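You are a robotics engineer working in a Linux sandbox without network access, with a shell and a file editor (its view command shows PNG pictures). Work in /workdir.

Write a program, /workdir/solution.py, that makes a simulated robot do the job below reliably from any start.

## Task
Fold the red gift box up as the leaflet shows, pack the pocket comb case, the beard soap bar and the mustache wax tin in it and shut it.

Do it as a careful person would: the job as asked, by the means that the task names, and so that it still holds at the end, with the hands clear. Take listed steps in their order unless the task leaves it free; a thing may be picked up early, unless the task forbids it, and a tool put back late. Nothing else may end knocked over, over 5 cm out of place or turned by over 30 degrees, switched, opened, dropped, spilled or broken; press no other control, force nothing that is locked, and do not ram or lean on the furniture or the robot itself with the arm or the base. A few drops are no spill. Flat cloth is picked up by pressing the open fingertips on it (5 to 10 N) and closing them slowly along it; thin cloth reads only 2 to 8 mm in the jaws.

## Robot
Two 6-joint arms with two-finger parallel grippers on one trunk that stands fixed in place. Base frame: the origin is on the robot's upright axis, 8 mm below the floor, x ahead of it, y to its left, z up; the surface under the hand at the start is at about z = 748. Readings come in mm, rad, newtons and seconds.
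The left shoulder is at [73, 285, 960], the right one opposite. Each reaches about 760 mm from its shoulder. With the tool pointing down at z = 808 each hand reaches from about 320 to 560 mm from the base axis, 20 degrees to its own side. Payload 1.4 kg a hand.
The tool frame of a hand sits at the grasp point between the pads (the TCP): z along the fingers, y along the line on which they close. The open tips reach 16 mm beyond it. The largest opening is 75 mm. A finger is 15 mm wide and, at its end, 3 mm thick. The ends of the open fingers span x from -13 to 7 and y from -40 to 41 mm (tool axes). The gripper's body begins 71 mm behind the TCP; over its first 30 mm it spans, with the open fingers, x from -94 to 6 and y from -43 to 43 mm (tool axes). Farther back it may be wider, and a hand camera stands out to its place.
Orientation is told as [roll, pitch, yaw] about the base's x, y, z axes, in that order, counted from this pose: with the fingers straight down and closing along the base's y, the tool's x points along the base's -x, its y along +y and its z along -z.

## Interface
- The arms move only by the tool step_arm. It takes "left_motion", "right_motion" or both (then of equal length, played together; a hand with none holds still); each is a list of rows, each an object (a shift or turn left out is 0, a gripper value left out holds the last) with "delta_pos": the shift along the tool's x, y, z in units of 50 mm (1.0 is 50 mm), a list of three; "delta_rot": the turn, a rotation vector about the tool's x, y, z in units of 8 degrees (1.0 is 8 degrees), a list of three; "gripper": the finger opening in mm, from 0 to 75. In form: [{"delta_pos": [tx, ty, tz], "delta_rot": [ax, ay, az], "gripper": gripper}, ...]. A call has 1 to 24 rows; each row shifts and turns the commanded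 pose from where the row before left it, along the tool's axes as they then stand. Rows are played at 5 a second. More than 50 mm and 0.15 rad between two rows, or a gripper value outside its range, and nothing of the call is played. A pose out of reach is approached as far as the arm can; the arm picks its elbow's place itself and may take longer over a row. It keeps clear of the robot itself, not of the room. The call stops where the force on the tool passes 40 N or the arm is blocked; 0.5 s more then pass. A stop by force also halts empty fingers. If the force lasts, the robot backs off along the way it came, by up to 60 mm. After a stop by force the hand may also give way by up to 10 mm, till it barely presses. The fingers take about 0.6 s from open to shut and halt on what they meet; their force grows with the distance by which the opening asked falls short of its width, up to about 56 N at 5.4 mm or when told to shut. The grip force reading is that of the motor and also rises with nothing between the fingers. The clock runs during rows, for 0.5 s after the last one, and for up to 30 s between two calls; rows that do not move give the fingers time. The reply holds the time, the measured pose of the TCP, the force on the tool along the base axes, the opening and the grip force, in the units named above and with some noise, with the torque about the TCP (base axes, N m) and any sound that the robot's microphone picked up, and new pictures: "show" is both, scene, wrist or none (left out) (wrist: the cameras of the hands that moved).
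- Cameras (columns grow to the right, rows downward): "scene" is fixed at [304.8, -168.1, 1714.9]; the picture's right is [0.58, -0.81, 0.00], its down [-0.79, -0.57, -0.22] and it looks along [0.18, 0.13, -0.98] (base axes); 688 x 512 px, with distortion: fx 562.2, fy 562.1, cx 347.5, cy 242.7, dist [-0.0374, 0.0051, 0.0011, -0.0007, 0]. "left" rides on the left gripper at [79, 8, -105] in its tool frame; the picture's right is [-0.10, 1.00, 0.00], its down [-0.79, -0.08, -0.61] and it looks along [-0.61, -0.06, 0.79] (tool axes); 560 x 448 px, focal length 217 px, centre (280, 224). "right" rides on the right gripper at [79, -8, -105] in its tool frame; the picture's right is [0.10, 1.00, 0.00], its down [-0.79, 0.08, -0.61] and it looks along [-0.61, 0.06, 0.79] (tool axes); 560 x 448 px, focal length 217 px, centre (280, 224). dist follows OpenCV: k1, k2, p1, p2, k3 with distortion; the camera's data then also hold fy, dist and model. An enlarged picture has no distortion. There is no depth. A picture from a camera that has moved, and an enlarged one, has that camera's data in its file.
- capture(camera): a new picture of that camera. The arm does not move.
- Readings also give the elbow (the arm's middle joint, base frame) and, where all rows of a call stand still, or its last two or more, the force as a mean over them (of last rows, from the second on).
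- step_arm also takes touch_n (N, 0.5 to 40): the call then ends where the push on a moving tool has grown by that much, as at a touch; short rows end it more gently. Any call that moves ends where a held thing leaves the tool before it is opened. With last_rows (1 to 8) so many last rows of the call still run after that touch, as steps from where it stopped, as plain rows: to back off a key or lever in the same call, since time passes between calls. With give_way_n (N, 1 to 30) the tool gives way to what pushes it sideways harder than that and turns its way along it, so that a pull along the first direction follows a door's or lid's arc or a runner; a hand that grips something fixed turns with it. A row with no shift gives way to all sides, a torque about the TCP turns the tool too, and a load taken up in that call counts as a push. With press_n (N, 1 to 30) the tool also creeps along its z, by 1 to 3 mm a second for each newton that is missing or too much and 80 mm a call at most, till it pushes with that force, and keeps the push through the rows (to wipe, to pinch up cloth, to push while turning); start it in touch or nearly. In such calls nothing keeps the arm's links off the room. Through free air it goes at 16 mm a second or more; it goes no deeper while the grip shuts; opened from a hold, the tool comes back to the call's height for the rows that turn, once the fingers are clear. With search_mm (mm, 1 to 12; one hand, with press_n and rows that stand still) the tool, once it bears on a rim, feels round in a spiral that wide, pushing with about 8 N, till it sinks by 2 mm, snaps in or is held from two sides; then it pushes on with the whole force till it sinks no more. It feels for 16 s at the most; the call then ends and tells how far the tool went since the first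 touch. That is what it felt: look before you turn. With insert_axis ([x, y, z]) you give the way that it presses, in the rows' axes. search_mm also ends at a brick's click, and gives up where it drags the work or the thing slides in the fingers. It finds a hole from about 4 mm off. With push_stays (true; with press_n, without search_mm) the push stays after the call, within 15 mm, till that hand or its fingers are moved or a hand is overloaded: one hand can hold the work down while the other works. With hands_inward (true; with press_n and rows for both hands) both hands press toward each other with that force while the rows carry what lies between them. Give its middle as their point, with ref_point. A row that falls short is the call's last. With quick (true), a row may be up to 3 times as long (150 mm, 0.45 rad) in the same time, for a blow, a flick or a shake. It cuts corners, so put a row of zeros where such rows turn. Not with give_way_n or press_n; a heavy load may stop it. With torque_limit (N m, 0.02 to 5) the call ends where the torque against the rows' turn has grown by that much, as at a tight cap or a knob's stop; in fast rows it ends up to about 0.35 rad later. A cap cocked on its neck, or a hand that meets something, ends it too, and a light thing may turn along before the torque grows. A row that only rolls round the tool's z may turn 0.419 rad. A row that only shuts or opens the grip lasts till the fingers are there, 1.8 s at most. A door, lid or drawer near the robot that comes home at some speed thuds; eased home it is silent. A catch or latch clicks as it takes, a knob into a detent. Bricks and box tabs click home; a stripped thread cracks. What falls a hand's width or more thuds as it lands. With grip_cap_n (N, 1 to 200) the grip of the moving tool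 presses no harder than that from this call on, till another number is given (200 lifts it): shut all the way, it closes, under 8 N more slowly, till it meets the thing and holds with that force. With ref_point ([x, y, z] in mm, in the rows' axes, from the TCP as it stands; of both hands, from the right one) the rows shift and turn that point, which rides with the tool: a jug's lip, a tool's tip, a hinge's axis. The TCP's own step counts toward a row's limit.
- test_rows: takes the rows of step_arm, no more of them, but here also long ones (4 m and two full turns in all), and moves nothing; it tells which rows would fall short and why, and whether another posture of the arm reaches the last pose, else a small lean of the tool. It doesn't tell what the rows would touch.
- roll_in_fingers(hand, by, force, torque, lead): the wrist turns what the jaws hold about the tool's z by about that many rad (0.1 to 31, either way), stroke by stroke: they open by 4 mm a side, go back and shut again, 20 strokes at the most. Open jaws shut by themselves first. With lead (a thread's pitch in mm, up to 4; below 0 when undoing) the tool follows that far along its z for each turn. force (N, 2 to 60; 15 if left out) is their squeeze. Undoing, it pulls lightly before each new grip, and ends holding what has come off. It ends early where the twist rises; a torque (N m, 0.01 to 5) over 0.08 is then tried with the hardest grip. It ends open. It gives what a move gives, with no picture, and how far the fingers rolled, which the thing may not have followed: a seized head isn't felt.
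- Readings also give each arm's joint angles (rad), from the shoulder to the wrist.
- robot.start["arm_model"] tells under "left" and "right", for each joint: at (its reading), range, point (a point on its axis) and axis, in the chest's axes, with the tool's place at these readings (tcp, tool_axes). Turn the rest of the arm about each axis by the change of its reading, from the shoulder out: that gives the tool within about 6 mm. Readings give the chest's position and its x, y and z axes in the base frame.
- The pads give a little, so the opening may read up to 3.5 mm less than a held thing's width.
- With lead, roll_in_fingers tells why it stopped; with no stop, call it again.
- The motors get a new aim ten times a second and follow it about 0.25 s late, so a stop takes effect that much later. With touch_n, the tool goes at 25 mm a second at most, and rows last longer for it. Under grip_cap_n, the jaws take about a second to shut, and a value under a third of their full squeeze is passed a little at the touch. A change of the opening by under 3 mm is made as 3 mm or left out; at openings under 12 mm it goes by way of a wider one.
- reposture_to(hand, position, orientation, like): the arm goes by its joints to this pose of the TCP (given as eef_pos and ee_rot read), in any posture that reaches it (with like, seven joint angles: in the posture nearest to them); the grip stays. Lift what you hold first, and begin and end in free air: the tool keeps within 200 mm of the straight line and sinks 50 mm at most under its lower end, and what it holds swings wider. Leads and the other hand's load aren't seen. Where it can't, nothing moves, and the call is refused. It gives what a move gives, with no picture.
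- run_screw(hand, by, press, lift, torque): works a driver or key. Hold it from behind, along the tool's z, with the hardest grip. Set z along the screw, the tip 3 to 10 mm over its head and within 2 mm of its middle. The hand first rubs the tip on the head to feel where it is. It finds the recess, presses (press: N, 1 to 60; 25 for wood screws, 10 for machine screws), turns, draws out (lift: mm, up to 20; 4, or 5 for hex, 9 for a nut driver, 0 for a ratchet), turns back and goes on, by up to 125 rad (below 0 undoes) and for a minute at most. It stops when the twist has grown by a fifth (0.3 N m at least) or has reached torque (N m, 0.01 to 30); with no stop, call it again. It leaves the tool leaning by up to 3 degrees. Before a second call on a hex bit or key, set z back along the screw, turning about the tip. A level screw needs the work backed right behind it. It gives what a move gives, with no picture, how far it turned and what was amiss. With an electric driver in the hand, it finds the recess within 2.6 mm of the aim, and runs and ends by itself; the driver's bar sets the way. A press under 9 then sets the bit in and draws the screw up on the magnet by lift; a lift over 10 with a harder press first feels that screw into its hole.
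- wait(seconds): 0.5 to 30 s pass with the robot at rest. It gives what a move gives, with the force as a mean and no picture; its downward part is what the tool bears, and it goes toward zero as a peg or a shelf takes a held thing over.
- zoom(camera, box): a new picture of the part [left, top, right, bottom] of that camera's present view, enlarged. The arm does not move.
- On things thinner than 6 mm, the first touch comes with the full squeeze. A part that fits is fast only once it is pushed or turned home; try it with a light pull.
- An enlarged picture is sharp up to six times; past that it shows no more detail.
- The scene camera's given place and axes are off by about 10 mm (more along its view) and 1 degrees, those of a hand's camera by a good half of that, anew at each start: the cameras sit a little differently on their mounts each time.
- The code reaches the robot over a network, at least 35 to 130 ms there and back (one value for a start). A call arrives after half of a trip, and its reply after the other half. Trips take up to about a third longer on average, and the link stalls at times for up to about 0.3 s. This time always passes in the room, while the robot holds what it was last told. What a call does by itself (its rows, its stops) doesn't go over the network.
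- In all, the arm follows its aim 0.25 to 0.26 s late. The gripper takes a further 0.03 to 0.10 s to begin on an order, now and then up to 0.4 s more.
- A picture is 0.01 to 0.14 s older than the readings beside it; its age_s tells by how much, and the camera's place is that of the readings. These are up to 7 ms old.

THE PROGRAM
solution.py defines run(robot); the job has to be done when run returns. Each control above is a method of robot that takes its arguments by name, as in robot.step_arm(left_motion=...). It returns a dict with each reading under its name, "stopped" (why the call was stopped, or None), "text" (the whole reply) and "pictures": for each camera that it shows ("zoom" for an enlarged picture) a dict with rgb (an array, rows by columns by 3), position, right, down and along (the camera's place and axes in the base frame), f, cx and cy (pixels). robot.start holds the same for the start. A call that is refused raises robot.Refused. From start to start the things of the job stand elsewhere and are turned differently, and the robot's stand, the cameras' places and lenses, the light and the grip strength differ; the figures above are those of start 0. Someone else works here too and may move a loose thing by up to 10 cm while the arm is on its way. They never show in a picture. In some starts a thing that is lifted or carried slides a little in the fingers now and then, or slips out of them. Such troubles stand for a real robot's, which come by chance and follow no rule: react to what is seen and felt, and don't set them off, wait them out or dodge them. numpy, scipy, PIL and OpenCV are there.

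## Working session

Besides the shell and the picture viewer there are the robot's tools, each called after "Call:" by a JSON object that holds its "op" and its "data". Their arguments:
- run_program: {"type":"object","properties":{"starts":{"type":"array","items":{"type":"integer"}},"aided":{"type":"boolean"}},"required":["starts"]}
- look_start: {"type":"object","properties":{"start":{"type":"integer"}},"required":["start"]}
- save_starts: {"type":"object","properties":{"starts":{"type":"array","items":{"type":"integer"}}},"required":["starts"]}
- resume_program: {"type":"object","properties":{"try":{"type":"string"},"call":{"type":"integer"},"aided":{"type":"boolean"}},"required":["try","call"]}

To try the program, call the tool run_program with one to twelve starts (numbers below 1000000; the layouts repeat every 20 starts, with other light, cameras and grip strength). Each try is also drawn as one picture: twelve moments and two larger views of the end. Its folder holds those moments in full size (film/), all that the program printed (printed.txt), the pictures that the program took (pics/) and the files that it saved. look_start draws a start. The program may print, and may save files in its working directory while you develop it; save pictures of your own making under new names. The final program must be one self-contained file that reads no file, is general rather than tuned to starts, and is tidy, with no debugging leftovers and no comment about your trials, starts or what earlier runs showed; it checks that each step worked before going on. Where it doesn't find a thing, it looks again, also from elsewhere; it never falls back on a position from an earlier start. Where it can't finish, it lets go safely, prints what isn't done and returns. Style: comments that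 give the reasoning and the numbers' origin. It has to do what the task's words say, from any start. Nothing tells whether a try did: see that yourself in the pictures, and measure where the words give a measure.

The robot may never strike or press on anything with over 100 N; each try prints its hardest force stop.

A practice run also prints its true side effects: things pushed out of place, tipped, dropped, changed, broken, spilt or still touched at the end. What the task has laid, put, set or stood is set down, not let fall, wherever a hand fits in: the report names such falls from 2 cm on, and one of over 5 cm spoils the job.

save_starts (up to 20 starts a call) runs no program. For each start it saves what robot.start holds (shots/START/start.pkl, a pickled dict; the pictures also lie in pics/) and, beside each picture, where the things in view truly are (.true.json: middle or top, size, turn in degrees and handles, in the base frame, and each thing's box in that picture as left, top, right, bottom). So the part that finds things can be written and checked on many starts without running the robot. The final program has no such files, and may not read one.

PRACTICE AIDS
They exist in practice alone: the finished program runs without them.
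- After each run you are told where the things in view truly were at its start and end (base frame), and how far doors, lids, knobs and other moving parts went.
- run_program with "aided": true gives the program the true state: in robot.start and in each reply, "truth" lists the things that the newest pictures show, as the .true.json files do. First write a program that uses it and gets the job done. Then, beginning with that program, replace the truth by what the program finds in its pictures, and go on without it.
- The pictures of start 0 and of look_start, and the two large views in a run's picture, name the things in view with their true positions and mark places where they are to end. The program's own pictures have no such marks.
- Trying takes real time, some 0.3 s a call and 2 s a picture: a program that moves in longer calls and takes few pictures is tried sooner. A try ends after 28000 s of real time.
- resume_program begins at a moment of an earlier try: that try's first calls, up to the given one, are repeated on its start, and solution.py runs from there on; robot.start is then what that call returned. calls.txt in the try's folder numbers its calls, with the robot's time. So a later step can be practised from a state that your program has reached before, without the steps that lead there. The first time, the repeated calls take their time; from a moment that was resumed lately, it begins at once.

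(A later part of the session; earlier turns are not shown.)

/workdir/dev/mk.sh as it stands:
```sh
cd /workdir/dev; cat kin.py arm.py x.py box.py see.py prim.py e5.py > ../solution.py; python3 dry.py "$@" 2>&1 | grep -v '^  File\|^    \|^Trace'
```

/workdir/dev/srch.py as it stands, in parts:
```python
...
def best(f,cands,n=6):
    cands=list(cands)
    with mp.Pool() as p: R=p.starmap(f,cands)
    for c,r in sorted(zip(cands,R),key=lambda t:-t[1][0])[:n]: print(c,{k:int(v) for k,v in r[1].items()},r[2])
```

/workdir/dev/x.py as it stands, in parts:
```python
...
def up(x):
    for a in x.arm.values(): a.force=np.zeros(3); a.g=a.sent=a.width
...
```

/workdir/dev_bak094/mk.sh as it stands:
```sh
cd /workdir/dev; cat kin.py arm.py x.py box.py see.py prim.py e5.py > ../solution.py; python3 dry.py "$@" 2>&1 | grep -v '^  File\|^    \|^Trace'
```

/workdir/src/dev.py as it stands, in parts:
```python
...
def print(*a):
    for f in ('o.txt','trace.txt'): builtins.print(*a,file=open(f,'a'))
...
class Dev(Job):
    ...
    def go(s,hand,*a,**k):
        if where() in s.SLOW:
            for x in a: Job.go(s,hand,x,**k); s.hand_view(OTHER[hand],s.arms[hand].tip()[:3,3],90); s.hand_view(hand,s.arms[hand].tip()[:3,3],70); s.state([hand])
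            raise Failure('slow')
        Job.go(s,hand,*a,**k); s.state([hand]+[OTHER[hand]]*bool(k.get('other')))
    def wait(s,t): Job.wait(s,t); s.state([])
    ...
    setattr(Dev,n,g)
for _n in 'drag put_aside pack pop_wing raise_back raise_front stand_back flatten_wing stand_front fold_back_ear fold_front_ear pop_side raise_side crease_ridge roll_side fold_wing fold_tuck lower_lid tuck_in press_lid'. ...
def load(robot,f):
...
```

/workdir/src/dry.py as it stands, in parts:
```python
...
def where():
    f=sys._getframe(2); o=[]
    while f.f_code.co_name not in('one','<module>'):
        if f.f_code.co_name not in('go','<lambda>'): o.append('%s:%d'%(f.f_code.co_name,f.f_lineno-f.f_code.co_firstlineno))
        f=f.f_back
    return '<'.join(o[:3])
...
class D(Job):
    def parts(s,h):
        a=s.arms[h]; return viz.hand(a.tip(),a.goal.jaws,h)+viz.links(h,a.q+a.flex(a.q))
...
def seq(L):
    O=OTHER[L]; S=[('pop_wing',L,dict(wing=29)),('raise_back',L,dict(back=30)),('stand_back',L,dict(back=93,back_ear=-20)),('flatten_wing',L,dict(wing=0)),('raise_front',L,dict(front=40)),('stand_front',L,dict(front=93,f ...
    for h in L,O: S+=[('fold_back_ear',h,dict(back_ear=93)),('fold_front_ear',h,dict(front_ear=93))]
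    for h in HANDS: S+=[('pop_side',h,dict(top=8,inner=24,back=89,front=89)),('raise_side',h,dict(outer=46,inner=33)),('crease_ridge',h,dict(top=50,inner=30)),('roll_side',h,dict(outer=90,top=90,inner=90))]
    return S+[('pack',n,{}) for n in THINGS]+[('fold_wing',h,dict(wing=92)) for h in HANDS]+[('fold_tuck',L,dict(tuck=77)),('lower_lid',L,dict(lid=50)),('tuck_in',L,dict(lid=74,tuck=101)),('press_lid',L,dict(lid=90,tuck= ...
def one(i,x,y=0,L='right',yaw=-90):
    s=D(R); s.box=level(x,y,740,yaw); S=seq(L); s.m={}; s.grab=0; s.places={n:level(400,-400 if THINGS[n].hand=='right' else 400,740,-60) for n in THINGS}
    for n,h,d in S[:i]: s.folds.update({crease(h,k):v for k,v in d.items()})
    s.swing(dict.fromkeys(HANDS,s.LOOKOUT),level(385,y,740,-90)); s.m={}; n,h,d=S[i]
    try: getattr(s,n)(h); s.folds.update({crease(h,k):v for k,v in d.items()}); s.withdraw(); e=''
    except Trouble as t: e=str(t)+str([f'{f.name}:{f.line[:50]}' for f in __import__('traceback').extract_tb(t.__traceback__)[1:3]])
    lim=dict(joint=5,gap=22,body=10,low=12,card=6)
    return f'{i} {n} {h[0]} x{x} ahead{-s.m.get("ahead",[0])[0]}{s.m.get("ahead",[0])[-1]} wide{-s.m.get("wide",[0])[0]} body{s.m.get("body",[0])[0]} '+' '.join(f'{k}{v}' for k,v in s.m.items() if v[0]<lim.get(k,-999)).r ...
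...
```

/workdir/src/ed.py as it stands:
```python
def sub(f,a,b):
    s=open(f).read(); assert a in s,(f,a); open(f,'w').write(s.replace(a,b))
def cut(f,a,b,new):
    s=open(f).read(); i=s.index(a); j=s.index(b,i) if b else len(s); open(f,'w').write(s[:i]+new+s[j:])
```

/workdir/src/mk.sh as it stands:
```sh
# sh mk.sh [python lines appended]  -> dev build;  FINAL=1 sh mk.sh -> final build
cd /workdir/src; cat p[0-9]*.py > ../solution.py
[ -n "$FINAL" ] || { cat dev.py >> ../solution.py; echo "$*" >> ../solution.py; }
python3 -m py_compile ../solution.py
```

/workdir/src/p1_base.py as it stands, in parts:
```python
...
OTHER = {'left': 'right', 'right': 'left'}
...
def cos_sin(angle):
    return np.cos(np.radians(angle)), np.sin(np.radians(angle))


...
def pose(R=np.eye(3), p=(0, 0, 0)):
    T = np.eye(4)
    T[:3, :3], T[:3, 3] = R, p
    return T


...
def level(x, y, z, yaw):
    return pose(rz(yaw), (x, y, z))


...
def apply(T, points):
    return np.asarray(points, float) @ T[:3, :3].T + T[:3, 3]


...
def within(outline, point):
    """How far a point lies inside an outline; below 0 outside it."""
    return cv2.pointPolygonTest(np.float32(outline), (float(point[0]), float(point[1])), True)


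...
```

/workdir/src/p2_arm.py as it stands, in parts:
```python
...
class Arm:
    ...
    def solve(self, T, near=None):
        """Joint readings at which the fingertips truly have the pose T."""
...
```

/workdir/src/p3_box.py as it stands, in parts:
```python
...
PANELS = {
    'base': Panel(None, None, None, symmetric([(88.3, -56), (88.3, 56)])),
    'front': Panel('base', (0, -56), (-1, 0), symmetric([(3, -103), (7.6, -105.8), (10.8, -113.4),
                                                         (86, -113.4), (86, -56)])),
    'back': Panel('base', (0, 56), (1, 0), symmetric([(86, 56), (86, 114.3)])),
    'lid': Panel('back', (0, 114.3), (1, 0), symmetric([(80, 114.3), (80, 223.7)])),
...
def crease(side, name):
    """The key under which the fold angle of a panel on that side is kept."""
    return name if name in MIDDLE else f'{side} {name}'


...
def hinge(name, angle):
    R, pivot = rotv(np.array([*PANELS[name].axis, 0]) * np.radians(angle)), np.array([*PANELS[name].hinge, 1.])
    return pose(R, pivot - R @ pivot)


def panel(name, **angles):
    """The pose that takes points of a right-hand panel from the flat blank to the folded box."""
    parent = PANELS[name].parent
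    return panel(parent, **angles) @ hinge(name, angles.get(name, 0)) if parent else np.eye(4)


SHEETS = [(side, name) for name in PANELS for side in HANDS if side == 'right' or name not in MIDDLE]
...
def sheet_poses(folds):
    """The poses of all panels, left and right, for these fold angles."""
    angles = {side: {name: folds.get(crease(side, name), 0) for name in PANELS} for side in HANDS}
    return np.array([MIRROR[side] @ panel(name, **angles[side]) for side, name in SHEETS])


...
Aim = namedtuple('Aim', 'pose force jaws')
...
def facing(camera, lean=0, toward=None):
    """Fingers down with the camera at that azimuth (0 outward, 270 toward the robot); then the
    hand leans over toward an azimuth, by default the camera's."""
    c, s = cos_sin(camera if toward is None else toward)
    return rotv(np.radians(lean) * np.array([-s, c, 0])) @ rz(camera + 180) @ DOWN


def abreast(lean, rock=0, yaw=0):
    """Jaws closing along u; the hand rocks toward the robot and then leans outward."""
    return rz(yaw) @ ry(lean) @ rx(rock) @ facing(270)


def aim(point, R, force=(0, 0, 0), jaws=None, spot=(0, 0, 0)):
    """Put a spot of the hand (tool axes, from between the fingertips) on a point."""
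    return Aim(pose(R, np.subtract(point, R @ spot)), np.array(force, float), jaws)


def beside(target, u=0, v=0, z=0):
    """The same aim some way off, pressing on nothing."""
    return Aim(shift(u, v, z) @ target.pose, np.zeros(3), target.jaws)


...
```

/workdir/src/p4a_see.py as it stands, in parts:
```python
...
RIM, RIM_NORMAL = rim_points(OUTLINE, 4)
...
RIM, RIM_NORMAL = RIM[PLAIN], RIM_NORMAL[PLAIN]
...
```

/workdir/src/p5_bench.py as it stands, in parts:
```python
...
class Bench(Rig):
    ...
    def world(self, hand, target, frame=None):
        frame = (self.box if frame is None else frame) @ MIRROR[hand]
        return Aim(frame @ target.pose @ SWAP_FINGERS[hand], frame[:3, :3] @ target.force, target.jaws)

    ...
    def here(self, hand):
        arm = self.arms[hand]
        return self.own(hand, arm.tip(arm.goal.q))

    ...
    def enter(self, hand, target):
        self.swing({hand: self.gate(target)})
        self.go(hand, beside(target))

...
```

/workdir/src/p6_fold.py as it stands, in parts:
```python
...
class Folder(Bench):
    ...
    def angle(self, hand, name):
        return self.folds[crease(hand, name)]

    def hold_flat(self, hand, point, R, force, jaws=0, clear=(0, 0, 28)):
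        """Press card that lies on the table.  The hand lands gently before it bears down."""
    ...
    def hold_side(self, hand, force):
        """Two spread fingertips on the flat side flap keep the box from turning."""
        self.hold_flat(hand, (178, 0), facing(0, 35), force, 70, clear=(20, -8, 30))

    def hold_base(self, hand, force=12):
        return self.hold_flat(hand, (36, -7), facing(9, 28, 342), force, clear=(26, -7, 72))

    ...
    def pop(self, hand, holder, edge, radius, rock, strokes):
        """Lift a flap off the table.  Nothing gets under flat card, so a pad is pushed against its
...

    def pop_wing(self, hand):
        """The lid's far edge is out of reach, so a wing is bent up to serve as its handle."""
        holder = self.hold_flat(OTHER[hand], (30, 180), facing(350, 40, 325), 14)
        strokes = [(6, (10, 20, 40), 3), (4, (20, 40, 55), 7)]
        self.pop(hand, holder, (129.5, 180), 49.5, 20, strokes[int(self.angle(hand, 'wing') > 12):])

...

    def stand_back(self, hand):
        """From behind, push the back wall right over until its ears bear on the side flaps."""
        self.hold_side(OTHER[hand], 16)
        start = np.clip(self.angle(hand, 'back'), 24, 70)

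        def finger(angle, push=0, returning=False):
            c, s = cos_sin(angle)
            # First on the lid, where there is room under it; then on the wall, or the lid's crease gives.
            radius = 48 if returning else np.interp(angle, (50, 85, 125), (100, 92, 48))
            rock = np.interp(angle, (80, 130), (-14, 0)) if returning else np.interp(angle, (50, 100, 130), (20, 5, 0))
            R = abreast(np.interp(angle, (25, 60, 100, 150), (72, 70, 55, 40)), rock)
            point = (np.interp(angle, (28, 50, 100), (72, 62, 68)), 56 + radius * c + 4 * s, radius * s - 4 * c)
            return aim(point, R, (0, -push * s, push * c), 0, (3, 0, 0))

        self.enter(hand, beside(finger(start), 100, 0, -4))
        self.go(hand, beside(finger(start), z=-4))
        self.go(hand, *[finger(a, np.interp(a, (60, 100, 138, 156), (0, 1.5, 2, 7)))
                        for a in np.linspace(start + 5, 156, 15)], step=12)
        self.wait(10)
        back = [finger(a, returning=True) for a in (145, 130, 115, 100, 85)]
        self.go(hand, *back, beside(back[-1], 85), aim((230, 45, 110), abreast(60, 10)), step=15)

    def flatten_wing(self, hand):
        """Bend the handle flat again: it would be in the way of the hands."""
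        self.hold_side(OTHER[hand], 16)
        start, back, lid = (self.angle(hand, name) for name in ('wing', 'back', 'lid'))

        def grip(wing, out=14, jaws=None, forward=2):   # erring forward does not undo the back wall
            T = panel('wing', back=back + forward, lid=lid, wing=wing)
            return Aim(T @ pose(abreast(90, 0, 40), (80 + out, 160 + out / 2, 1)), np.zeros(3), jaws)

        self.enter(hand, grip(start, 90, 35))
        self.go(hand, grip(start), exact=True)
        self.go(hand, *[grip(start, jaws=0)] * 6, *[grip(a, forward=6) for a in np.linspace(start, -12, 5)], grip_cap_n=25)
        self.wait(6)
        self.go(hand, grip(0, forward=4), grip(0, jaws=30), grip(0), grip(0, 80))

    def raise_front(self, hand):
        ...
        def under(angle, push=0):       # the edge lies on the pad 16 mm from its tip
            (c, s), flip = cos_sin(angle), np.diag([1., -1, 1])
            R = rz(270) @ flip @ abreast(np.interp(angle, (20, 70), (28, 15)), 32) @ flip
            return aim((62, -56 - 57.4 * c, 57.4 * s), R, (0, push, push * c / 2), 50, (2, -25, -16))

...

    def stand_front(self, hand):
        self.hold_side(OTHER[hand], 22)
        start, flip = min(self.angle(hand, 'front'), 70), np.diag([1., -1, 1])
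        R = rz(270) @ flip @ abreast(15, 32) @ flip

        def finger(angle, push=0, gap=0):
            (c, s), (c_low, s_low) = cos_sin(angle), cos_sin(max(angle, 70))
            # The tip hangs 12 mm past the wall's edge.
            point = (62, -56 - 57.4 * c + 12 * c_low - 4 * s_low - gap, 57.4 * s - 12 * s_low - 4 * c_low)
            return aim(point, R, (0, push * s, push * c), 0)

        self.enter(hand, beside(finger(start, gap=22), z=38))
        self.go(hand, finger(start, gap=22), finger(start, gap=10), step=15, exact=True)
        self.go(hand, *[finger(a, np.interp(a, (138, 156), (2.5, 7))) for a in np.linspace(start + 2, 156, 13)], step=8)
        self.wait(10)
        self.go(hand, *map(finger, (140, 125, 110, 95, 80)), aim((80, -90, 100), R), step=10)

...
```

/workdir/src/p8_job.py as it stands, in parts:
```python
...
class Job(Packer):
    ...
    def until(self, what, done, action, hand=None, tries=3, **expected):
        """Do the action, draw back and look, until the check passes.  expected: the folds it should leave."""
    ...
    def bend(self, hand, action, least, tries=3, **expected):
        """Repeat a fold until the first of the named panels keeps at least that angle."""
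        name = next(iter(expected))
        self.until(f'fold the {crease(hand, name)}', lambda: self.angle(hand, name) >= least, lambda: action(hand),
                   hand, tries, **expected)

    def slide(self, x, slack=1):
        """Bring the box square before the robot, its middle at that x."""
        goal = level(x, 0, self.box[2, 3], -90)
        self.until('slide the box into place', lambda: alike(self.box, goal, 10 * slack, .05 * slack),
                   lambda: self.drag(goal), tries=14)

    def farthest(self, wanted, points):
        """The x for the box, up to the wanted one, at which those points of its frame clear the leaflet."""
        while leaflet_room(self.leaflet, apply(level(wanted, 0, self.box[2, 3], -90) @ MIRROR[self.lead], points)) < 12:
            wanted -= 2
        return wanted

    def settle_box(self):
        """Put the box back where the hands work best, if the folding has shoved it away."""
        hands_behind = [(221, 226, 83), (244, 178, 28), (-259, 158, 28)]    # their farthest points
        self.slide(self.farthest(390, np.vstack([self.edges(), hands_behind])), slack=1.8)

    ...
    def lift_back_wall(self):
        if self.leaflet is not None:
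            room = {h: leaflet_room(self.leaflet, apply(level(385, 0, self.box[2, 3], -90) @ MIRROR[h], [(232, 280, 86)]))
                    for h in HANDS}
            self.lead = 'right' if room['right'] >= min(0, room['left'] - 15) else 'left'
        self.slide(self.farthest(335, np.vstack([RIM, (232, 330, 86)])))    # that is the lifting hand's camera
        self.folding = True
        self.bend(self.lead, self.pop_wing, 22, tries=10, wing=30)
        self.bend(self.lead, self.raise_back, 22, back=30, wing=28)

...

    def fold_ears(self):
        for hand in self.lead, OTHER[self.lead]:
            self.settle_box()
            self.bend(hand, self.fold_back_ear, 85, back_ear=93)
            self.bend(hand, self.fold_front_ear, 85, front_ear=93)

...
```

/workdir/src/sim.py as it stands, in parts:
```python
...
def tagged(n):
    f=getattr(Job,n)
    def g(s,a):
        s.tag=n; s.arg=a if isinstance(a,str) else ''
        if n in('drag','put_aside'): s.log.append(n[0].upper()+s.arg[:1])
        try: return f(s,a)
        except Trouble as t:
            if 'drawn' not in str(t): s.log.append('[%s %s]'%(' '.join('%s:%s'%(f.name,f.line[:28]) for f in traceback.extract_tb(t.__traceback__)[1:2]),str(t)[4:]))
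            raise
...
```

```bash
cd /workdir/src && export OMP_NUM_THREADS=1; sed -i 's/50, (2, -25, -16))/50, (2, 25, -16))/' p6_fold.py; python3 dry.py "[(4,370),(4,390),(4,410),(4,390,0,'left'),(10,390)]"; sh mk.sh "RESUME=('098_start7','lift_back_wall'); UNTIL='stand_front_wall'"
```

```text
4 raise_front r x370 ahead-3[-41  -2   0] wide74 body8 gap(18, 'hold_flat:5<hold_base:1<raise_front:20', 8, 6) body(8, 'raise_front:17', 'r') card(4, 'hold_flat:5<hold_base:1<raise_front:20', '12:tuck', 'l', 5, 7) 
4 raise_front r x390 ahead-3[-41  -2   0] wide74 body27 gap(18, 'hold_flat:5<hold_base:1<raise_front:20', 8, 6) card(3, 'hold_flat:5<hold_base:1<raise_front:20', '12:tuck', 'l', 5, 7) 
4 raise_front r x410 ahead-3[-41  -2   0] wide74 body46 joint(2, 'raise_front:16', (4)) gap(18, 'hold_flat:5<hold_base:1<raise_front:20', 8, 6) card(2, 'hold_flat:5<hold_base:1<raise_front:20', '12:tuck', 'l', 5, 7) 
4 raise_front l x390 ahead-3[41 -2  0] wide74 body27 gap(18, 'hold_flat:5<hold_base:1<raise_front:20', 2, 8) card(3, 'hold_flat:5<hold_base:1<raise_front:20', '12:tuck', 'r', 5, 7) 
10 pop_side l x390 ahead-3[41 -2  0] wide222 body46 card(3, 'hold_flat:5<hold_base:1<pop_side:2', '12:tuck', 'r', 5, 7) 
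```

Call:
{"op": "resume_program", "data": {"try": "098_start7", "call": 288, "aided": true}}

```text
start 7: the program ran to its end; ended at 656 s after 128 calls; force stops 0; side effects: none; picture: runs/104_start7/film.png
truly, at the start (base frame, mm): red gift box middle [339.0, 69.0, 748.0], turned -112.0 degrees; pocket comb case middle [513.0, -251.0, 755.0], turned -8.0 degrees; red gift box inside top [342.0, 67.0, 749.0], turned -112.0 degrees; beard soap bar middle [342.0, -277.0, 756.0], turned -62.0 degrees; mustache wax tin middle [469.0, 218.0, 757.0], turned -138.0 degrees; red gift box front wall middle [260.0, 101.0, 748.0], turned to -0.0 degrees (shut 90.0, open 0.0); red gift box left front ear middle [304.0, 203.0, 748.0], turned to -0.0 degrees (shut 90.0, open 0.0); red gift box left outer wall middle [383.0, 177.0, 748.0], turned to -0.0 degrees (shut 90.0, open 0.0); red gift box left wall top middle [395.0, 206.0, 748.0], turned to 0.0 degrees (shut 90.0, open 0.0); red gift box back wall middle [417.0, 36.0, 748.0], turned to 0.0 degrees (shut 90.0, open 0.0); red gift box left inner wall middle [407.0, 235.0, 748.0], turned to 0.0 degrees (shut 90.0, open 0.0); red gift box left back ear middle [458.0, 139.0, 748.0], turned to 0.0 degrees (shut 90.0, open 0.0); red gift box right front ear middle [219.0, -2.0, 748.0], turned to -0.0 degrees (shut 90.0, open 0.0); red gift box right outer wall middle [294.0, -40.0, 748.0], turned to -0.0 degrees (shut 90.0, open 0.0); red gift box right wall top middle [282.0, -69.0, 748.0], turned to -0.0 degrees (shut 90.0, open 0.0); red gift box right back ear middle [374.0, -65.0, 748.0], turned to 0.0 degrees (shut 90.0, open 0.0)
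truly, at the end (base frame, mm): red gift box middle [387.0, 0.0, 748.0], turned -90.0 degrees; pocket comb case middle [525.0, -382.0, 755.0], turned -68.0 degrees; red gift box inside top [391.0, 0.0, 749.0], turned -90.0 degrees; beard soap bar middle [425.0, -362.0, 756.0], turned -63.0 degrees; mustache wax tin middle [419.0, 359.0, 756.0], turned -108.0 degrees; red gift box right inner wall middle [389.0, -180.0, 748.0], turned to 0.1 degrees (shut 90.0, open 0.0); red gift box left inner wall middle [386.0, 180.0, 748.0], turned to 0.3 degrees (shut 90.0, open 0.0); red gift box right wall top middle [388.0, -149.0, 748.0], turned to -0.0 degrees (shut 90.0, open 0.0); red gift box left wall top middle [386.0, 149.0, 748.0], turned to 0.0 degrees (shut 90.0, open 0.0); red gift box right front ear middle [305.0, -111.0, 748.0], turned to 0.1 degrees (shut 90.0, open 0.0); red gift box right lid wing middle [477.0, -101.0, 858.0], turned to -2.9 degrees (shut 90.0, open 0.0); red gift box left lid wing middle [474.0, 102.0, 858.0], turned to 0.1 degrees (shut 90.0, open 0.0); red gift box left front ear middle [303.0, 110.0, 749.0], turned to 1.3 degrees (shut 90.0, open 0.0); red gift box right outer wall middle [388.0, -118.0, 748.0], turned to 0.1 degrees (shut 90.0, open 0.0); red gift box left outer wall middle [386.0, 117.0, 748.0], turned to 0.0 degrees (shut 90.0, open 0.0); red gift box right back ear middle [456.0, -110.0, 773.0], turned to -10.5 degrees (shut 90.0, open 0.0)
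truly, parts that move: red gift box front wall turns from 90 (shut) to 0 (open) degrees: -0 at the start, -0 to -0 on the way, 0 at the end; red gift box left front ear turns from 90 (shut) to 0 (open) degrees: -0 at the start, -0 to 1.8 on the way, 1.3 at the end; red gift box left outer wall turns from 90 (shut) to 0 (open) degrees: -0 at the start, -0.5 to 2 on the way, 0 at the end; red gift box left wall top turns from 90 (shut) to 0 (open) degrees: 0 at the start, -0.3 to 0.3 on the way, 0 at the end; red gift box back wall turns from 90 (shut) to 0 (open) degrees: 0 at the start, 0 to 153.4 on the way, 73.8 at the end; red gift box left inner wall turns from 90 (shut) to 0 (open) degrees: 0 at the start, 0 to 0.3 on the way, 0.3 at the end; red gift box left back ear turns from 90 (shut) to 0 (open) degrees: 0 at the start, -30.6 to 0.1 on the way, -13.6 at the end; red gift box right front ear turns from 90 (shut) to 0 (open) degrees: -0 at the start, -0 to 0.1 on the way, 0.1 at the end
```

```bash
cd /workdir/runs && cat 104_start7/o.txt | cut -c1-170; grep -A24 -m1 "raise_front:" 104_start7/trace.txt | cut -c1-150
```

```text
309 drag mv[ 0 -6  0]
327 stand_back r b=93 Lbe=-14 Rbe=-11 Rw=23(28)
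350 flatten_wing r Rw=-3
-- stand_back_wall 350
378 raise_front r b=83 f=1
406 raise_front r b=75 f=1
fold the front: the left hand cannot reach [515.  20. 929.]
416 raise_front r f=1
FAILED 416 Failure('could not fold the front') ['stand_front_wall:1861', 'bend:1811', 'until:1799']
real 205 s
352 raise_front:15 L[ 21.3   8.3 197.9] g0 F[ 3 -2 -1] R[ 52.7 -94.5  70.8] g50 F[1 0 1] 
353 raise_front:16 L[ 18.3  78.1 200. ] g0 F[ 0 -1  1]  b=82
358 raise_front:17 R[ 52.  -82.   20.4] g50 F[ 0  0 -2] 
359 raise_front:18 L[ 22.2  11.5 194.4] g0 F[-1  2  1]  l=0.7
360 raise_front:19 L[168.  -20.4 195.7] g0 F[-1  2  0] 
362 hold_flat:3 L[ 62.8 -10.9  75.9] g0 F[ 0 -1  0] 
367 hold_flat:5 L[36.8 -7.5  8.5] g0 F[0 1 1] 
368 bear_down:1 L[ 38.7 -10.1   3.6] g0 F[ 2 -1  7] 
369 bear_down:4 L[ 41.4 -13.3   0.2] g0 F[ 0 -1 20] 
370 raise_front:21 R[ 45.2 -20.8  61.9] g50 F[ 0 -1  0] 
371 raise_front:22 
372 raise_front:23 R[ 59.5 -83.6  81.7] g50 F[ 0 -1  0] 
373 withdraw:6 R[224.3 -83.1 107.3] g50 F[-1 -1 -1] 
374 withdraw:6 L[223.1 -12.8 105.7] g0 F[ 0 -1  0] 
378 raise_front r b=83 f=1
380 raise_front:15 L[ 19.6  45.  201. ] g0 F[ 2 -2 -2] R[ 52.6 -93.6  70.4] g50 F[1 0 1] 
381 raise_front:16 L[ 18.2 111.4 191. ] g0 F[ 0 -4 -1]  b=74 l=0.1
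386 raise_front:17 R[ 49.5 -82.8  20.2] g50 F[ 0  0 -1] 
387 raise_front:18 L[ 23.5  48.4 198.6] g0 F[0 0 0] 
388 raise_front:19 L[169.5  14.7 200.4] g0 F[-1  2  1] 
390 hold_flat:3 L[ 63.8 -13.   75.2] g0 F[1 0 1] 
395 hold_flat:5 L[37.1 -7.5  8.7] g0 F[ 0  1 -2] 
396 bear_down:1 L[38.  -9.1  3.9] g0 F[ 0 -1  6] 
397 bear_down:4 L[ 40.4 -13.6  -0.4] g0 F[ 1 -1 21] 
398 raise_front:21 R[ 48.8 -18.5  62.8] g50 F[-1 -1  0] 
```

```bash
cd /workdir/src && export OMP_NUM_THREADS=1; cat > t.py <<'E'
from dry import *
np.set_printoptions(suppress=True,precision=0,linewidth=200)
s=D(R); s.box=level(0,0,740,-90); a=s.arms['right']
for u,z,lean in (112,0,6),(86,15,0),(86,45,0):
  print('u,z',u,z)
  for x in 290,310,330,350,380,410,440:
    o=[]
    for rock in -20,-10,0,10,20,30,40,50:
        try:
            a.q=a.solve(s.world('right',aim((u,x,z),abreast(lean,rock))).pose); a.goal=a.goal._replace(jaws=50)
            o+=['%d:%2.0f/%-3.0f'%(rock,np.degrees(np.abs(a.q[:,None]-a.chain.limits).min()),min(np.hypot(np.maximum(P[:,0]-130,0),np.maximum(P[:,2]-830,0)).min()-42 for P in s.parts('right')[:-2]))]
        except Trouble: o+=['%d:  -   '%rock]
    print(x,*o)
E
python3 t.py
```

```text
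u,z 112 0
290 -20:40/73  -10:53/46  0:52/20  10:43/-2  20:34/-25 30:26/-42 40:19/-42 50:14/-42
310 -20:36/91  -10:50/64  0:57/39  10:47/18  20:37/-6  30:29/-22 40:22/-32 50:16/-37
330 -20:33/110 -10:47/83  0:60/58  10:51/38  20:41/14  30:32/-2  40:25/-12 50:19/-17
350 -20:29/129 -10:43/103 0:58/78  10:56/57  20:46/33  30:36/18  40:28/8   50:22/3  
380 -20:22/158 -10:38/132 0:53/108 10:64/86  20:52/63  30:42/48  40:34/38  50:27/33 
410 -20:14/187 -10:32/161 0:49/137 10:64/116 20:60/93  30:49/78  40:40/68  50:32/63 
440 -20: 2/215 -10:25/191 0:43/167 10:60/145 20:68/123 30:56/108 40:46/98  50:38/93 
u,z 86 15
290 -20:32/82  -10:44/55  0:55/28  10:52/3   20:44/-17 30:36/-42 40:29/-42 50:24/-42
310 -20:29/99  -10:41/72  0:53/46  10:56/21  20:47/1   30:39/-22 40:32/-32 50:26/-37
330 -20:25/117 -10:38/90  0:51/64  10:60/40  20:51/18  30:42/-2  40:34/-12 50:28/-17
350 -20:21/135 -10:35/108 0:48/83  10:61/60  20:55/37  30:46/18  40:37/8   50:30/3  
380 -20:14/163 -10:30/136 0:44/111 10:58/89  20:61/66  30:51/48  40:42/38  50:35/33 
410 -20: 4/192 -10:23/165 0:40/140 10:54/119 20:68/95  30:57/78  40:48/68  50:40/63 
440 -20: 2/209 -10:15/194 0:34/170 10:50/149 20:66/125 30:64/108 40:54/98  50:45/93 
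u,z 86 45
290 -20:27/100 -10:38/75  0:49/49  10:54/22  20:46/-5  30:38/-27 40:31/-42 50:25/-42
310 -20:24/116 -10:36/89  0:47/63  10:58/36  20:49/11  30:41/-8  40:33/-32 50:27/-37
330 -20:21/132 -10:33/105 0:45/78  10:57/52  20:53/29  30:44/7   40:36/-12 50:29/-17
350 -20:17/149 -10:30/122 0:43/95  10:55/70  20:57/47  30:47/24  40:39/8   50:31/3  
380 -20:10/175 -10:25/148 0:39/122 10:52/97  20:63/76  30:53/52  40:44/38  50:35/33 
410 -20: 2/200 -10:19/175 0:35/149 10:49/125 20:63/104 30:59/81  40:49/68  50:40/63 
440 -20:  -    -10:10/203 0:29/177 10:45/154 20:60/132 30:66/111 40:55/98  50:46/93 
```

```bash
cd /workdir/src && export OMP_NUM_THREADS=1; mkdir -p ../bak && cp p*.py ../bak/ && python3 - <<'E'
from ed import *
f='p6_fold.py'
cut(f,"    def pop_wing","    def stand_back",'''    def pop_ear(self, hand, wall):
        """A long wall is too stiff to be lifted by friction, so its ear is bent up to serve as a handle."""
        strokes = [(5, (10, 20, 40), 3), (4, (20, 40, 60), 6)]
        self.pop(hand, self.hold_middle(OTHER[hand]), (137.4, {'back': 76, 'front': -84}[wall]), 51.4, 11,
                 strokes[int(self.angle(hand, wall + '_ear') > 12):])

    def raise_wall(self, hand, wall):
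        """Swing a long wall up by that handle, far enough for a finger to get behind it."""
        self.hold_middle(OTHER[hand])
        ear, away = wall + '_ear', {'back': 1, 'front': -1}[wall]
        start, bent, top = max(0, self.angle(hand, wall)), max(35, self.angle(hand, ear)), 70

        def grip(angle, ear_angle=60, out=16, jaws=None, lift=0):
            T = panel(ear, **{wall: angle, ear: ear_angle})
            # The hand turns less than the wall does; the ear pivots between the pads.
            R = abreast(90, 0, away * np.interp(angle, (0, top), (0, 40)))
            return Aim(T @ pose(R, (86 + out, away * 94, 1)), lift * panel(wall, **{wall: angle})[:3, 2], jaws)

        self.enter(hand, grip(start, bent, 70, 26))
        self.go(hand, grip(start, bent, 56), exact=True)
        self.go(hand, grip(start, bent + 12, 22, 20), step=8, exact=True)
        self.go(hand, *[grip(start, bent + 12, jaws=0)] * 9, grip_cap_n=12)
        self.go(hand, grip(start), *[grip(angle, lift=3) for angle in np.linspace(start, top, 8)], step=8)
        self.wait(8)
        self.go(hand, grip(60), grip(50), *[grip(50, jaws=24)] * 3, grip(50, out=70), step=10)

''')
cut(f,"    def flatten_wing","    def stand_front","")
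sub(f,"""    def hold_base(self, hand, force=12):
        return self.hold_flat(hand, (36, -7), facing(9, 28, 342), force, clear""","""    def hold_middle(self, hand):
        return self.hold_flat(hand, (30, -10), facing(0, 42), 20, 52)

    def hold_base(self, hand):
        return self.hold_flat(hand, (36, -7), facing(9, 28, 342), 12, clear""")
f='p8_job.py'
cut(f,"        self.slide(self.farthest(335","    def fold_ears",'''        self.slide(self.farthest(335, RIM))
        self.folding = True
        self.lift_wall('back')

    def lift_wall(self, wall):
        def attempt(hand):
            self.bend(hand, lambda h: self.pop_ear(h, wall), 22, tries=6, **{wall + '_ear': 33})
            self.raise_wall(hand, wall)

        self.bend(self.lead, attempt, 24, **{wall: 38, wall + '_ear': 33})

    def stand_back_wall(self):
        self.settle_box()
        self.bend(self.lead, self.stand_back, 85, back=92, back_ear=-14)

    def stand_front_wall(self):
        self.settle_box()
        self.lift_wall('front')
        self.bend(self.lead, self.stand_front, 85, front=91, front_ear=-14)

''')
for g in 'dev.py','sim.py': sub(g,'pop_wing raise_back raise_front stand_back flatten_wing','pop_ear raise_wall stand_back')
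sub('sim.py',"def g(s,a):","def g(s,a,*b):"); sub('sim.py',"return f(s,a)","return f(s,a,*b)")
cut('dry.py',"S=[('pop_wing'","('stand_front'","S=[('pop_ear back',L,dict(back_ear=33)),('raise_wall back',L,dict(back=38)),('stand_back',L,dict(back=93,back_ear=-20)),('pop_ear front',L,dict(front_ear=33)),('raise_wall front',L,dict(front=38)),")
sub('dry.py',"getattr(s,n)(h);","getattr(s,n.split()[0])(h,*n.split()[1:]);")
E
python3 dry.py "[(0,295),(0,335),(1,295),(1,335),(1,390),(2,335),(3,375),(3,390),(3,410),(4,375),(4,390),(4,410)]"; sh mk.sh "RESUME=('098_start7','clear_table'); UNTIL='stand_front_wall'"
```

```text
0 pop_ear back r x295 ahead107[ 74 160  97] wide183 body58  
0 pop_ear back r x335 ahead107[ 74 160  97] wide183 body98  
1 raise_wall back r x295 ahead162[282 223 113] wide183 body41  
1 raise_wall back r x335 ahead162[282 223 112] wide183 body80  
1 raise_wall back r x390 ahead162[283 223 111] wide183 body122  
2 stand_back r x335 ahead180[216 227  86] wide204 body78  
3 pop_ear front r x375 ahead20[-35  18  -1] wide183 body3 body(3, 'pop:15<pop_ear:3', 'r') card(-13, 'hold_flat:5<hold_middle:1<pop_ear:3', '12:tuck', 'l', 2, 3) 
3 pop_ear front r x390 ahead20[-35  18  -1] wide183 body18 card(-13, 'hold_flat:5<hold_middle:1<pop_ear:3', '12:tuck', 'l', 2, 3) 
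3 pop_ear front r x410 ahead20[-35  18  -1] wide183 body38 card(-13, 'hold_flat:5<hold_middle:1<pop_ear:3', '12:tuck', 'l', 2, 3) 
4 raise_wall front r x375 ahead61[172 127 121] wide183 body7 body(7, 'raise_wall:15', 'r') card(-13, 'hold_flat:5<hold_middle:1<raise_wall:2', '12:tuck', 'l', 2, 3) 
4 raise_wall front r x390 ahead61[173 126 120] wide183 body22 card(-13, 'hold_flat:5<hold_middle:1<raise_wall:2', '12:tuck', 'l', 2, 3) 
4 raise_wall front r x410 ahead61[175 126 120] wide183 body42 card(-13, 'hold_flat:5<hold_middle:1<raise_wall:2', '12:tuck', 'l', 2, 3) 
```

```bash
cd /workdir/src && export OMP_NUM_THREADS=1; sed -i 's/(30, -10), facing(0, 42), 20, 52)/(30, -12), facing(350, 42, 342), 20, 46)/' p6_fold.py; cat > t.py <<'E'
import dry; from dry import *
np.set_printoptions(suppress=True,precision=0,linewidth=200)
_p=D.play
def play(s,paths,**o):
    s.m.pop('ahead',0); _p(s,paths,**o); a=s.arms['right']
    if 'right' in paths: print(len(paths['right']),np.degrees(a.q),s.here('right').pose[:3,3],-100*s.here('right').pose[:3,2],s.m.get('ahead',[0])[-1])
D.play=play
print(np.degrees(D(R).arms['right'].chain.limits.T))
print(one(1,320)); print(one(4,390))
E
python3 t.py | cut -c1-200
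```

```text
[[-148.  -88.    2.  -88.    2. -118.]
 [ 173.  118.  175.   88.  178.  118.]]
19 [-18.  -4. 126.  60.  40. -94.] [265.  -5. 175.] [ 74. -20.  64.] [-183   88  257]
14 [-11.  39.  98.  58.  36. -19.] [225.  67. 105.] [82.  0. 57.] [376 184 158]
5 [  1.  47. 100.  30.  35.   2.] [143.  94.  41.] [82.  0. 57.] [296 222 117]
1 [  3.  48. 101.  26.  35.   5.] [132.  94.  33.] [82.  0. 57.] [282 223 112]
5 [ 11.  46. 101.  21.  48.  15.] [101.  94.  17.] [68.  0. 73.] [194 183  42]
9 [ 11.  47. 101.  20.  48.  15.] [97. 94. 13.] [68.  0. 73.] [187 186  46]
10 [ 29.  19. 133.  -6.  82.   5.] [94. 56. 41.] [ 38. -40.  83.] [174 186  68]
11 [ 21.  13. 131.   8.  72.   6.] [121.  34.  69.] [ 44. -27.  86.] [140 144 124]
1 [ 21.  12. 131.  10.  72.   6.] [121.  34.  75.] [ 44. -27.  86.] [167 108 160]
10 [-18.  -4. 126.  60.  40. -94.] [265.  -5. 175.] [ 74. -20.  64.] [211 104 199]
1 raise_wall back r x320 ahead-5[211 104 199] wide183 body66  
19 [-18.  -4. 126.  60.  40. -94.] [265. -75. 175.] [ 74. -20.  64.] [-183   18  257]
14 [-15.  26. 122.  51.  37. -25.] [225. -94. 105.] [82.  0. 57.] [367  26 163]
5 [  2.  32. 134.  11.  35.   3.] [143. -94.  41.] [82.  0. 57.] [296  35 118]
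1 [  4.  33. 135.   5.  35.   7.] [132. -94.  33.] [82.  0. 57.] [215  -4  40]
5 [ 15.  31. 135.  -0.  49.  20.] [101. -94.  17.] [68.  0. 73.] [194  -4  42]
9 [ 16.  32. 135.  -2.  49.  21.] [ 97. -94.  13.] [68.  0. 73.] [187  -1  46]
10 [18. 49. 90. 57. 61. 39.] [ 94. -56.  41.] [38. 40. 83.] [173 126 120]
11 [13. 41. 94. 55. 60. 30.] [121. -34.  69.] [44. 28. 86.] [213 135 167]
1 [13. 41. 94. 56. 60. 30.] [121. -34.  75.] [44. 28. 86.] [213 135 173]
19 [-18.  -4. 126.  60.  40. -94.] [265. -75. 175.] [ 74. -20.  64.] [240 118 194]
4 raise_wall front r x390 ahead11[240 118 194] wide183 body22  
```

```bash
cd /workdir/src && sh mk.sh "RESUME=('098_start7','clear_table'); UNTIL='stand_front_wall'"
```

```text
(no output)
```

Call:
{"op": "resume_program", "data": {"try": "098_start7", "call": 163, "aided": true}}

```text
start 7: the program ran to its end; ended at 518 s after 161 calls; force stops 0; side effects: none; picture: runs/105_start7/film.png
truly, at the start (base frame, mm): red gift box middle [339.0, 69.0, 748.0], turned -112.0 degrees; pocket comb case middle [513.0, -251.0, 755.0], turned -8.0 degrees; red gift box inside top [342.0, 67.0, 749.0], turned -112.0 degrees; beard soap bar middle [342.0, -277.0, 756.0], turned -62.0 degrees; mustache wax tin middle [469.0, 218.0, 757.0], turned -138.0 degrees; red gift box front wall middle [260.0, 101.0, 748.0], turned to -0.0 degrees (shut 90.0, open 0.0); red gift box left front ear middle [304.0, 203.0, 748.0], turned to -0.0 degrees (shut 90.0, open 0.0); red gift box left outer wall middle [383.0, 177.0, 748.0], turned to -0.0 degrees (shut 90.0, open 0.0); red gift box left wall top middle [395.0, 206.0, 748.0], turned to 0.0 degrees (shut 90.0, open 0.0); red gift box back wall middle [417.0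, 36.0, 748.0], turned to 0.0 degrees (shut 90.0, open 0.0); red gift box left inner wall middle [407.0, 235.0, 748.0], turned to 0.0 degrees (shut 90.0, open 0.0); red gift box left back ear middle [458.0, 139.0, 748.0], turned to 0.0 degrees (shut 90.0, open 0.0); red gift box right front ear middle [219.0, -2.0, 748.0], turned to -0.0 degrees (shut 90.0, open 0.0); red gift box right outer wall middle [294.0, -40.0, 748.0], turned to -0.0 degrees (shut 90.0, open 0.0); red gift box right wall top middle [282.0, -69.0, 748.0], turned to -0.0 degrees (shut 90.0, open 0.0); red gift box right back ear middle [374.0, -65.0, 748.0], turned to 0.0 degrees (shut 90.0, open 0.0)
truly, at the end (base frame, mm): red gift box middle [348.0, 6.0, 748.0], turned -100.0 degrees; pocket comb case middle [525.0, -382.0, 755.0], turned -68.0 degrees; red gift box inside top [351.0, 5.0, 749.0], turned -100.0 degrees; beard soap bar middle [425.0, -362.0, 756.0], turned -63.0 degrees; mustache wax tin middle [419.0, 359.0, 756.0], turned -108.0 degrees; red gift box right inner wall middle [316.0, -171.0, 749.0], turned to 0.7 degrees (shut 90.0, open 0.0); red gift box left inner wall middle [379.0, 182.0, 748.0], turned to 0.2 degrees (shut 90.0, open 0.0); red gift box right wall top middle [321.0, -141.0, 748.0], turned to 0.5 degrees (shut 90.0, open 0.0); red gift box left wall top middle [374.0, 152.0, 748.0], turned to -0.2 degrees (shut 90.0, open 0.0); red gift box left front ear middle [285.0, 129.0, 749.0], turned to 1.2 degrees (shut 90.0, open 0.0); red gift box right back ear middle [400.0, -112.0, 774.0], turned to 32.0 degrees (shut 90.0, open 0.0); red gift box left outer wall middle [368.0, 121.0, 748.0], turned to 0.0 degrees (shut 90.0, open 0.0); red gift box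 right outer wall middle [327.0, -110.0, 748.0], turned to 0.3 degrees (shut 90.0, open 0.0); red gift box right lid wing middle [487.0, -119.0, 798.0], turned to -34.1 degrees (shut 90.0, open 0.0); red gift box right front ear middle [246.0, -89.0, 748.0], turned to -0.0 degrees (shut 90.0, open 0.0); red gift box left back ear middle [445.0, 101.0, 763.0], turned to 0.8 degrees (shut 90.0, open 0.0)
truly, parts that move: red gift box front wall turns from 90 (shut) to 0 (open) degrees: -0 at the start, -0 to 1.3 on the way, 1.1 at the end; red gift box left front ear turns from 90 (shut) to 0 (open) degrees: -0 at the start, -0 to 2.1 on the way, 1.2 at the end; red gift box left outer wall turns from 90 (shut) to 0 (open) degrees: -0 at the start, -0 to 2.8 on the way, 0 at the end; red gift box left wall top turns from 90 (shut) to 0 (open) degrees: 0 at the start, -0.2 to 1.8 on the way, -0.2 at the end; red gift box back wall turns from 90 (shut) to 0 (open) degrees: 0 at the start, 0 to 108.2 on the way, 32.3 at the end; red gift box left inner wall turns from 90 (shut) to 0 (open) degrees: 0 at the start, 0 to 1.6 on the way, 0.2 at the end; red gift box left back ear turns from 90 (shut) to 0 (open) degrees: 0 at the start, -3 to 0.8 on the way, 0.8 at the end; red gift box right front ear turns from 90 (shut) to 0 (open) degrees: -0 at the start, -0 to -0 on the way, -0 at the end
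```

```bash
cd /workdir/runs && cat 105_start7/o.txt | cut -c1-170; grep -E "pop:|raise_wall:|stand_" 105_start7/trace.txt | grep = | cut -c1-150 | head -60
```

```text
176 drag mv[-10   0  -3]
189 drag
218 pop_ear r b Rbe=38
242 raise_wall r b mv[3 0 0] b=25 Rbe=39
-- lift_back_wall 242
268 drag mv[ 0 -7  0]
288 stand_back r mv[ -5 -38 -10] b=48 Rbe=38 Rw=-27
304 stand_back r b=35 Rbe=32 Rw=-35
324 stand_back r b=33 Rbe=33
FAILED 324 Failure('could not fold the back') ['stand_back_wall:1826', 'bend:1776', 'until:1764']
real 392 s
204 pop:18 R[93.8 79.6 33.3] g50 F[ 0 -1 -1] box[ 2.5 -1.  -0.1] Rbe=11
209 pop:18 R[81.7 81.8 44.7] g50 F[2 0 0] box[ 2.5 -1.  -0.1] Rbe=69
211 pop:21 R[121.9  81.4  25.7] g50 F[ 0 -1  0] L[ 32.6 -20.6  -0.1] g46 F[ 2  0 23] box[ 2.5 -1.  -0.1] Rbe=38
232 raise_wall:14 R[99.1 90.6 15.1] g19 F[0 1 0] box[ 3.2 -0.1 -0.2] Rbe=40
233 raise_wall:15 R[97.8 94.4 12.8] g2 F[ 1 -1  1] box[ 3.2 -0.1 -0.2] Rbe=49
234 raise_wall:16 R[97.8 57.2 39.1] g3 F[ 1  4 -1] box[ 3.2 -0.9 -0.4] b=56 f=1.3 Rbe=63
236 raise_wall:18 R[119.   34.7  69.1] g24 F[-1  1  0] box[ 3.2 -0.9 -0.4] b=26 Rbe=38
278 stand_back:14 R[171.5 151.1  36. ] g0 F[-1 -2  2]  l=-0.0
279 stand_back:15 R[ 73.4 151.9  33.6] g0 F[ 1 -2  1]  Lfe=1.9 Li=1.6 Lo=2.8 Lt=1.8 l=-0.5 Ro=-0.9 Rw=1.5
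281 stand_back:16 R[82.8 12.6  3.8] g0 F[2 2 2] box[ -3.6 -36.6 -10.2] b=95 Lbe=-1.4 Lfe=1.4 Li=0.1 Lo=0.8 Lt=-0.1 l=2.0 Ri=1.3 Ro=-2.1 Rt=1.3 Rw=-67
282 stand_back:18 box[ -4.4 -38.6 -10.7] b=92 Lo=1.9 Rw=-64
283 stand_back:20 R[227.5  44.7 108.3] g0 F[2 1 0] box[ -4.7 -39.5 -10.7] b=47 Lbe=0.4 Lo=0.1 l=0.4 Ro=-0.2 Rw=-26
288 stand_back r mv[ -5 -38 -10] b=48 Rbe=38 Rw=-27
296 stand_back:15 R[ 62.7 129.2  67. ] g0 F[ 1 -1  1]  b=38 l=-0.1 Rw=-32
297 stand_back:16 R[88.4 -5.   3.6] g0 F[1 1 2]  Rbe=29
299 stand_back:20 R[228.8  44.4 109.1] g0 F[ 1  2 -1]  b=35 Rbe=32
304 stand_back r b=35 Rbe=32 Rw=-35
315 stand_back:15 R[ 71.3 146.4  52.7] g0 F[1 0 0]  b=28 l=-1.2 Ro=0.3 Rw=-34
317 stand_back:16 R[ 84.4 -10.    3.3] g0 F[2 1 6]  b=32 Ri=0.7 Rt=0.5
319 stand_back:20 R[228.7  43.5 107.8] g0 F[ 0  1 -1]  l=-0.8
324 stand_back r b=33 Rbe=33
```

```bash
cd /workdir/src && export OMP_NUM_THREADS=1; python3 - <<'E'
from ed import *
f='p6_fold.py'
cut(f,"    def raise_wall","    def stand_front",'''    def raise_wall(self, hand, wall):
        """Swing a long wall up by that handle, far enough for a finger to get behind it."""
        self.hold_middle(OTHER[hand])
        ear, away = wall + '_ear', {'back': 1, 'front': -1}[wall]
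        start, bent, top = max(0, self.angle(hand, wall)), max(35, self.angle(hand, ear)), 84

        def grip(angle, ear_angle=60, out=28, jaws=None, lift=0):
            # The hand turns only half as far as the wall; the ear pivots between the pads.
            on_ear = aim((86 + out, away * 94, 1), abreast(90, 0, away * angle / 2), spot=(0, 0, -12)).pose
            return Aim(panel(ear, **{wall: angle, ear: ear_angle}) @ on_ear, lift * hinge(wall, angle)[:3, 2], jaws)

        self.enter(hand, grip(start, bent, 82, 26))
        self.go(hand, grip(start, bent, 68), exact=True)
        self.go(hand, grip(start, bent + 12, 34, 20), step=8, exact=True)
        self.go(hand, *[grip(start, bent + 12, jaws=0)] * 9, grip_cap_n=12)
        self.go(hand, grip(start), *[grip(angle, lift=3) for angle in np.linspace(start, top, 9)], step=8)
        self.wait(8)
        self.go(hand, grip(74), grip(64), *[grip(64, jaws=24)] * 3, grip(64, out=82), step=10)

    def flatten_ear(self, hand, wall):
        """Undo the handle, or it would prop the wall up.  Close to the wall's crease, which is as easily undone."""
        self.hold_side(OTHER[hand], 12)
        ear, away = wall + '_ear', {'back': 1, 'front': -1}[wall]
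        start = self.angle(hand, ear) + 15

        def finger(angle):
            T = panel(ear, **{wall: self.angle(hand, wall), ear: angle})
            return aim(apply(T, (124, away * 76, 4)), facing(0, 15, 0), jaws=0, spot=(3, 0, 0))

        self.enter(hand, beside(finger(start), z=50))
        self.go(hand, finger(start), step=12, exact=True)
        self.go(hand, *map(finger, np.linspace(start, -2, 6)), step=5)
        self.wait(4)
        self.go(hand, finger(20), beside(finger(20), z=50))

    def stand_back(self, hand):
        """From behind, push the back wall right over until its ears bear on the side flaps."""
        self.hold_side(OTHER[hand], 16)
        start = min(self.angle(hand, 'back'), 70)

        def finger(angle, push=0, rock=0):
            c, s = cos_sin(angle)
            radius = np.interp(angle, (50, 125), (55, 48))      # below the lid, or its crease would give
            R = abreast(np.interp(angle, (25, 60, 100, 150), (72, 70, 55, 40)), rock)
            return aim((68, 56 + radius * c + 4 * s, radius * s - 4 * c), R, (0, -push * s, push * c), 0, (3, 0, 0))

        self.enter(hand, beside(finger(start), 100, 8, -3))
        self.go(hand, beside(finger(start), 0, 8, -3))
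        self.go(hand, *[finger(a, np.interp(a, (60, 100, 138, 156), (1, 1.5, 2, 7)))
                        for a in np.linspace(start, 156, 15)], step=12)
        self.wait(10)
        back = [finger(a, rock=np.interp(a, (80, 130), (-14, 0))) for a in (145, 130, 115, 100, 85)]
        self.go(hand, *back, beside(back[-1], 85), aim((230, 45, 110), abreast(60, 10)), step=15)

''')
f='p8_job.py'
sub(f,"""24, **{wall: 38, wall + '_ear': 33})
""","""33, **{wall: 45, wall + '_ear': 36})
        self.until(f'flatten the {wall} ear', lambda: self.angle(self.lead, wall + '_ear') < 13,
                   lambda: self.flatten_ear(self.lead, wall), self.lead, **{wall + '_ear': 3})
""")
for g in 'dev.py','sim.py': sub(g,'pop_ear raise_wall','pop_ear raise_wall flatten_ear')
sub('dry.py',"dict(back=38)),","dict(back=42)),('flatten_ear back',L,dict(back_ear=0)),"); sub('dry.py',"dict(front=38)),","dict(front=45)),('flatten_ear front',L,dict(front_ear=0)),")
E
python3 dry.py "[(1,295),(1,335),(2,295),(2,335),(3,335),(3,390),(4,390),(5,375),(5,410),(6,375),(6,410)]"; sh mk.sh "RESUME=('098_start7','clear_table'); UNTIL='stand_front_wall'"
```

```text
1 raise_wall back r x295 ahead162[282 223 113] wide183 body2 body(2, 'raise_wall:17', 'r') 
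1 raise_wall back r x335 ahead162[282 223 112] wide183 body38  
2 flatten_ear back r x295 ahead65[128  72  14] wide204 body51  
2 flatten_ear back r x335 ahead65[128  72  14] wide204 body91  
3 stand_back r x335 ahead207[334 228  39] wide284 body78  
3 stand_back r x390 ahead207[333 229  42] wide284 body115 joint(2, 'swing:1<enter:1<stand_back:11', (4)) 
4 pop_ear front r x390 ahead12[-40  12   0] wide183 body18  
5 raise_wall front r x375 ahead117[181 172 102] wide183 body7 body(7, 'raise_wall:14', 'r') 
5 raise_wall front r x410 ahead117[182 172 101] wide183 body42  
6 flatten_ear front r x375 ahead38[-183   37   -1] wide204 body91  
6 flatten_ear front r x410 ahead38[-183   37   -1] wide204 body122  
```

```bash
cd /workdir/src && export OMP_NUM_THREADS=1; cat > t.py <<'E'
import dry; from dry import *
np.set_printoptions(suppress=True,precision=0,linewidth=200)
def play(s,paths,**o):
    w=dry.where(); best={}
    for k in range(max(map(len,paths.values()))):
        for h,p in paths.items():
            a=s.arms[h]
            if p: a.goal=p[min(k,len(p)-1)]; a.q=a.goal.q; a.width=a.goal.jaws
            pp=s.parts(h); P=np.vstack(pp); I=np.concatenate([[i]*len(x) for i,x in enumerate(pp)])
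            best['table']=min(best.get('table',(99,)),(round(P[I>1,2].min()-740),h[0]))
            for sh,T in zip(SHEETS,sheet_poses(s.folds)):
                if any(x in sh[1] for x in SKIP): continue
                L=apply(inv(s.box@T),P); m=np.abs(L[:,2]-1)<12
                for l,i in zip(L[m],I[m]):
                    d=within(PANELS[sh[1]].outline,l); v=np.hypot(min(d,0),l[2]-1) if d<0 or abs(l[2]-1)>3 else -d
                    best[crease(*sh)]=min(best.get(crease(*sh),(99,)),(round(v),h[0],int(i),k))
    b={k:v for k,v in best.items() if v[0]<8}
    if b: print('  ',w,b)
D.play=play
for i,x,SKIP in eval(sys.argv[1]): print(one(i,x))
E
python3 t.py "[(5,390,('base','front')),(6,390,('front',)),(2,330,('back_ear',)),(1,330,('back','base'))]" | cut -c1-220
```

```text
   hold_flat:5<hold_middle:1<raise_wall:2 {'table': (3, 'l')}
   bear_down:1<hold_flat:6<hold_middle:1 {'table': (-4, 'l')}
   bear_down:4<hold_flat:6<hold_middle:1 {'table': (-4, 'l')}
   raise_wall:15 {'right wing': (-2, 'r', 8, 6), 'right back_ear': (-7, 'r', 2, 9)}
   raise_wall:17 {'right back_ear': (-7, 'r', 2, 0), 'right wing': (7, 'r', 9, 7)}
   withdraw:8 {'table': (6, 'l')}
5 raise_wall front r x390 ahead00 wide0 body0  
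   hold_flat:5<hold_side:2<flatten_ear:2 {'table': (6, 'l'), 'left inner': (5, 'l', 0, 3)}
   bear_down:1<hold_flat:6<hold_side:2 {'table': (-1, 'l'), 'left inner': (-17, 'l', 0, 0)}
   bear_down:4<hold_flat:6<hold_side:2 {'table': (-1, 'l'), 'left inner': (-17, 'l', 0, 0)}
6 flatten_ear front r x390 ahead00 wide0 body0  
   hold_flat:5<hold_side:2<flatten_ear:2 {'table': (6, 'l'), 'left inner': (5, 'l', 0, 3)}
   bear_down:1<hold_flat:6<hold_side:2 {'table': (-1, 'l'), 'left inner': (-17, 'l', 0, 0)}
   bear_down:4<hold_flat:6<hold_side:2 {'table': (-1, 'l'), 'left inner': (-17, 'l', 0, 0)}
2 flatten_ear back r x330 ahead00 wide0 body0  
   hold_flat:5<hold_middle:1<raise_wall:2 {'table': (3, 'l')}
   bear_down:1<hold_flat:6<hold_middle:1 {'table': (-4, 'l')}
   bear_down:4<hold_flat:6<hold_middle:1 {'table': (-4, 'l')}
   withdraw:8 {'table': (6, 'l')}
1 raise_wall back r x330 ahead00 wide0 body0  
```

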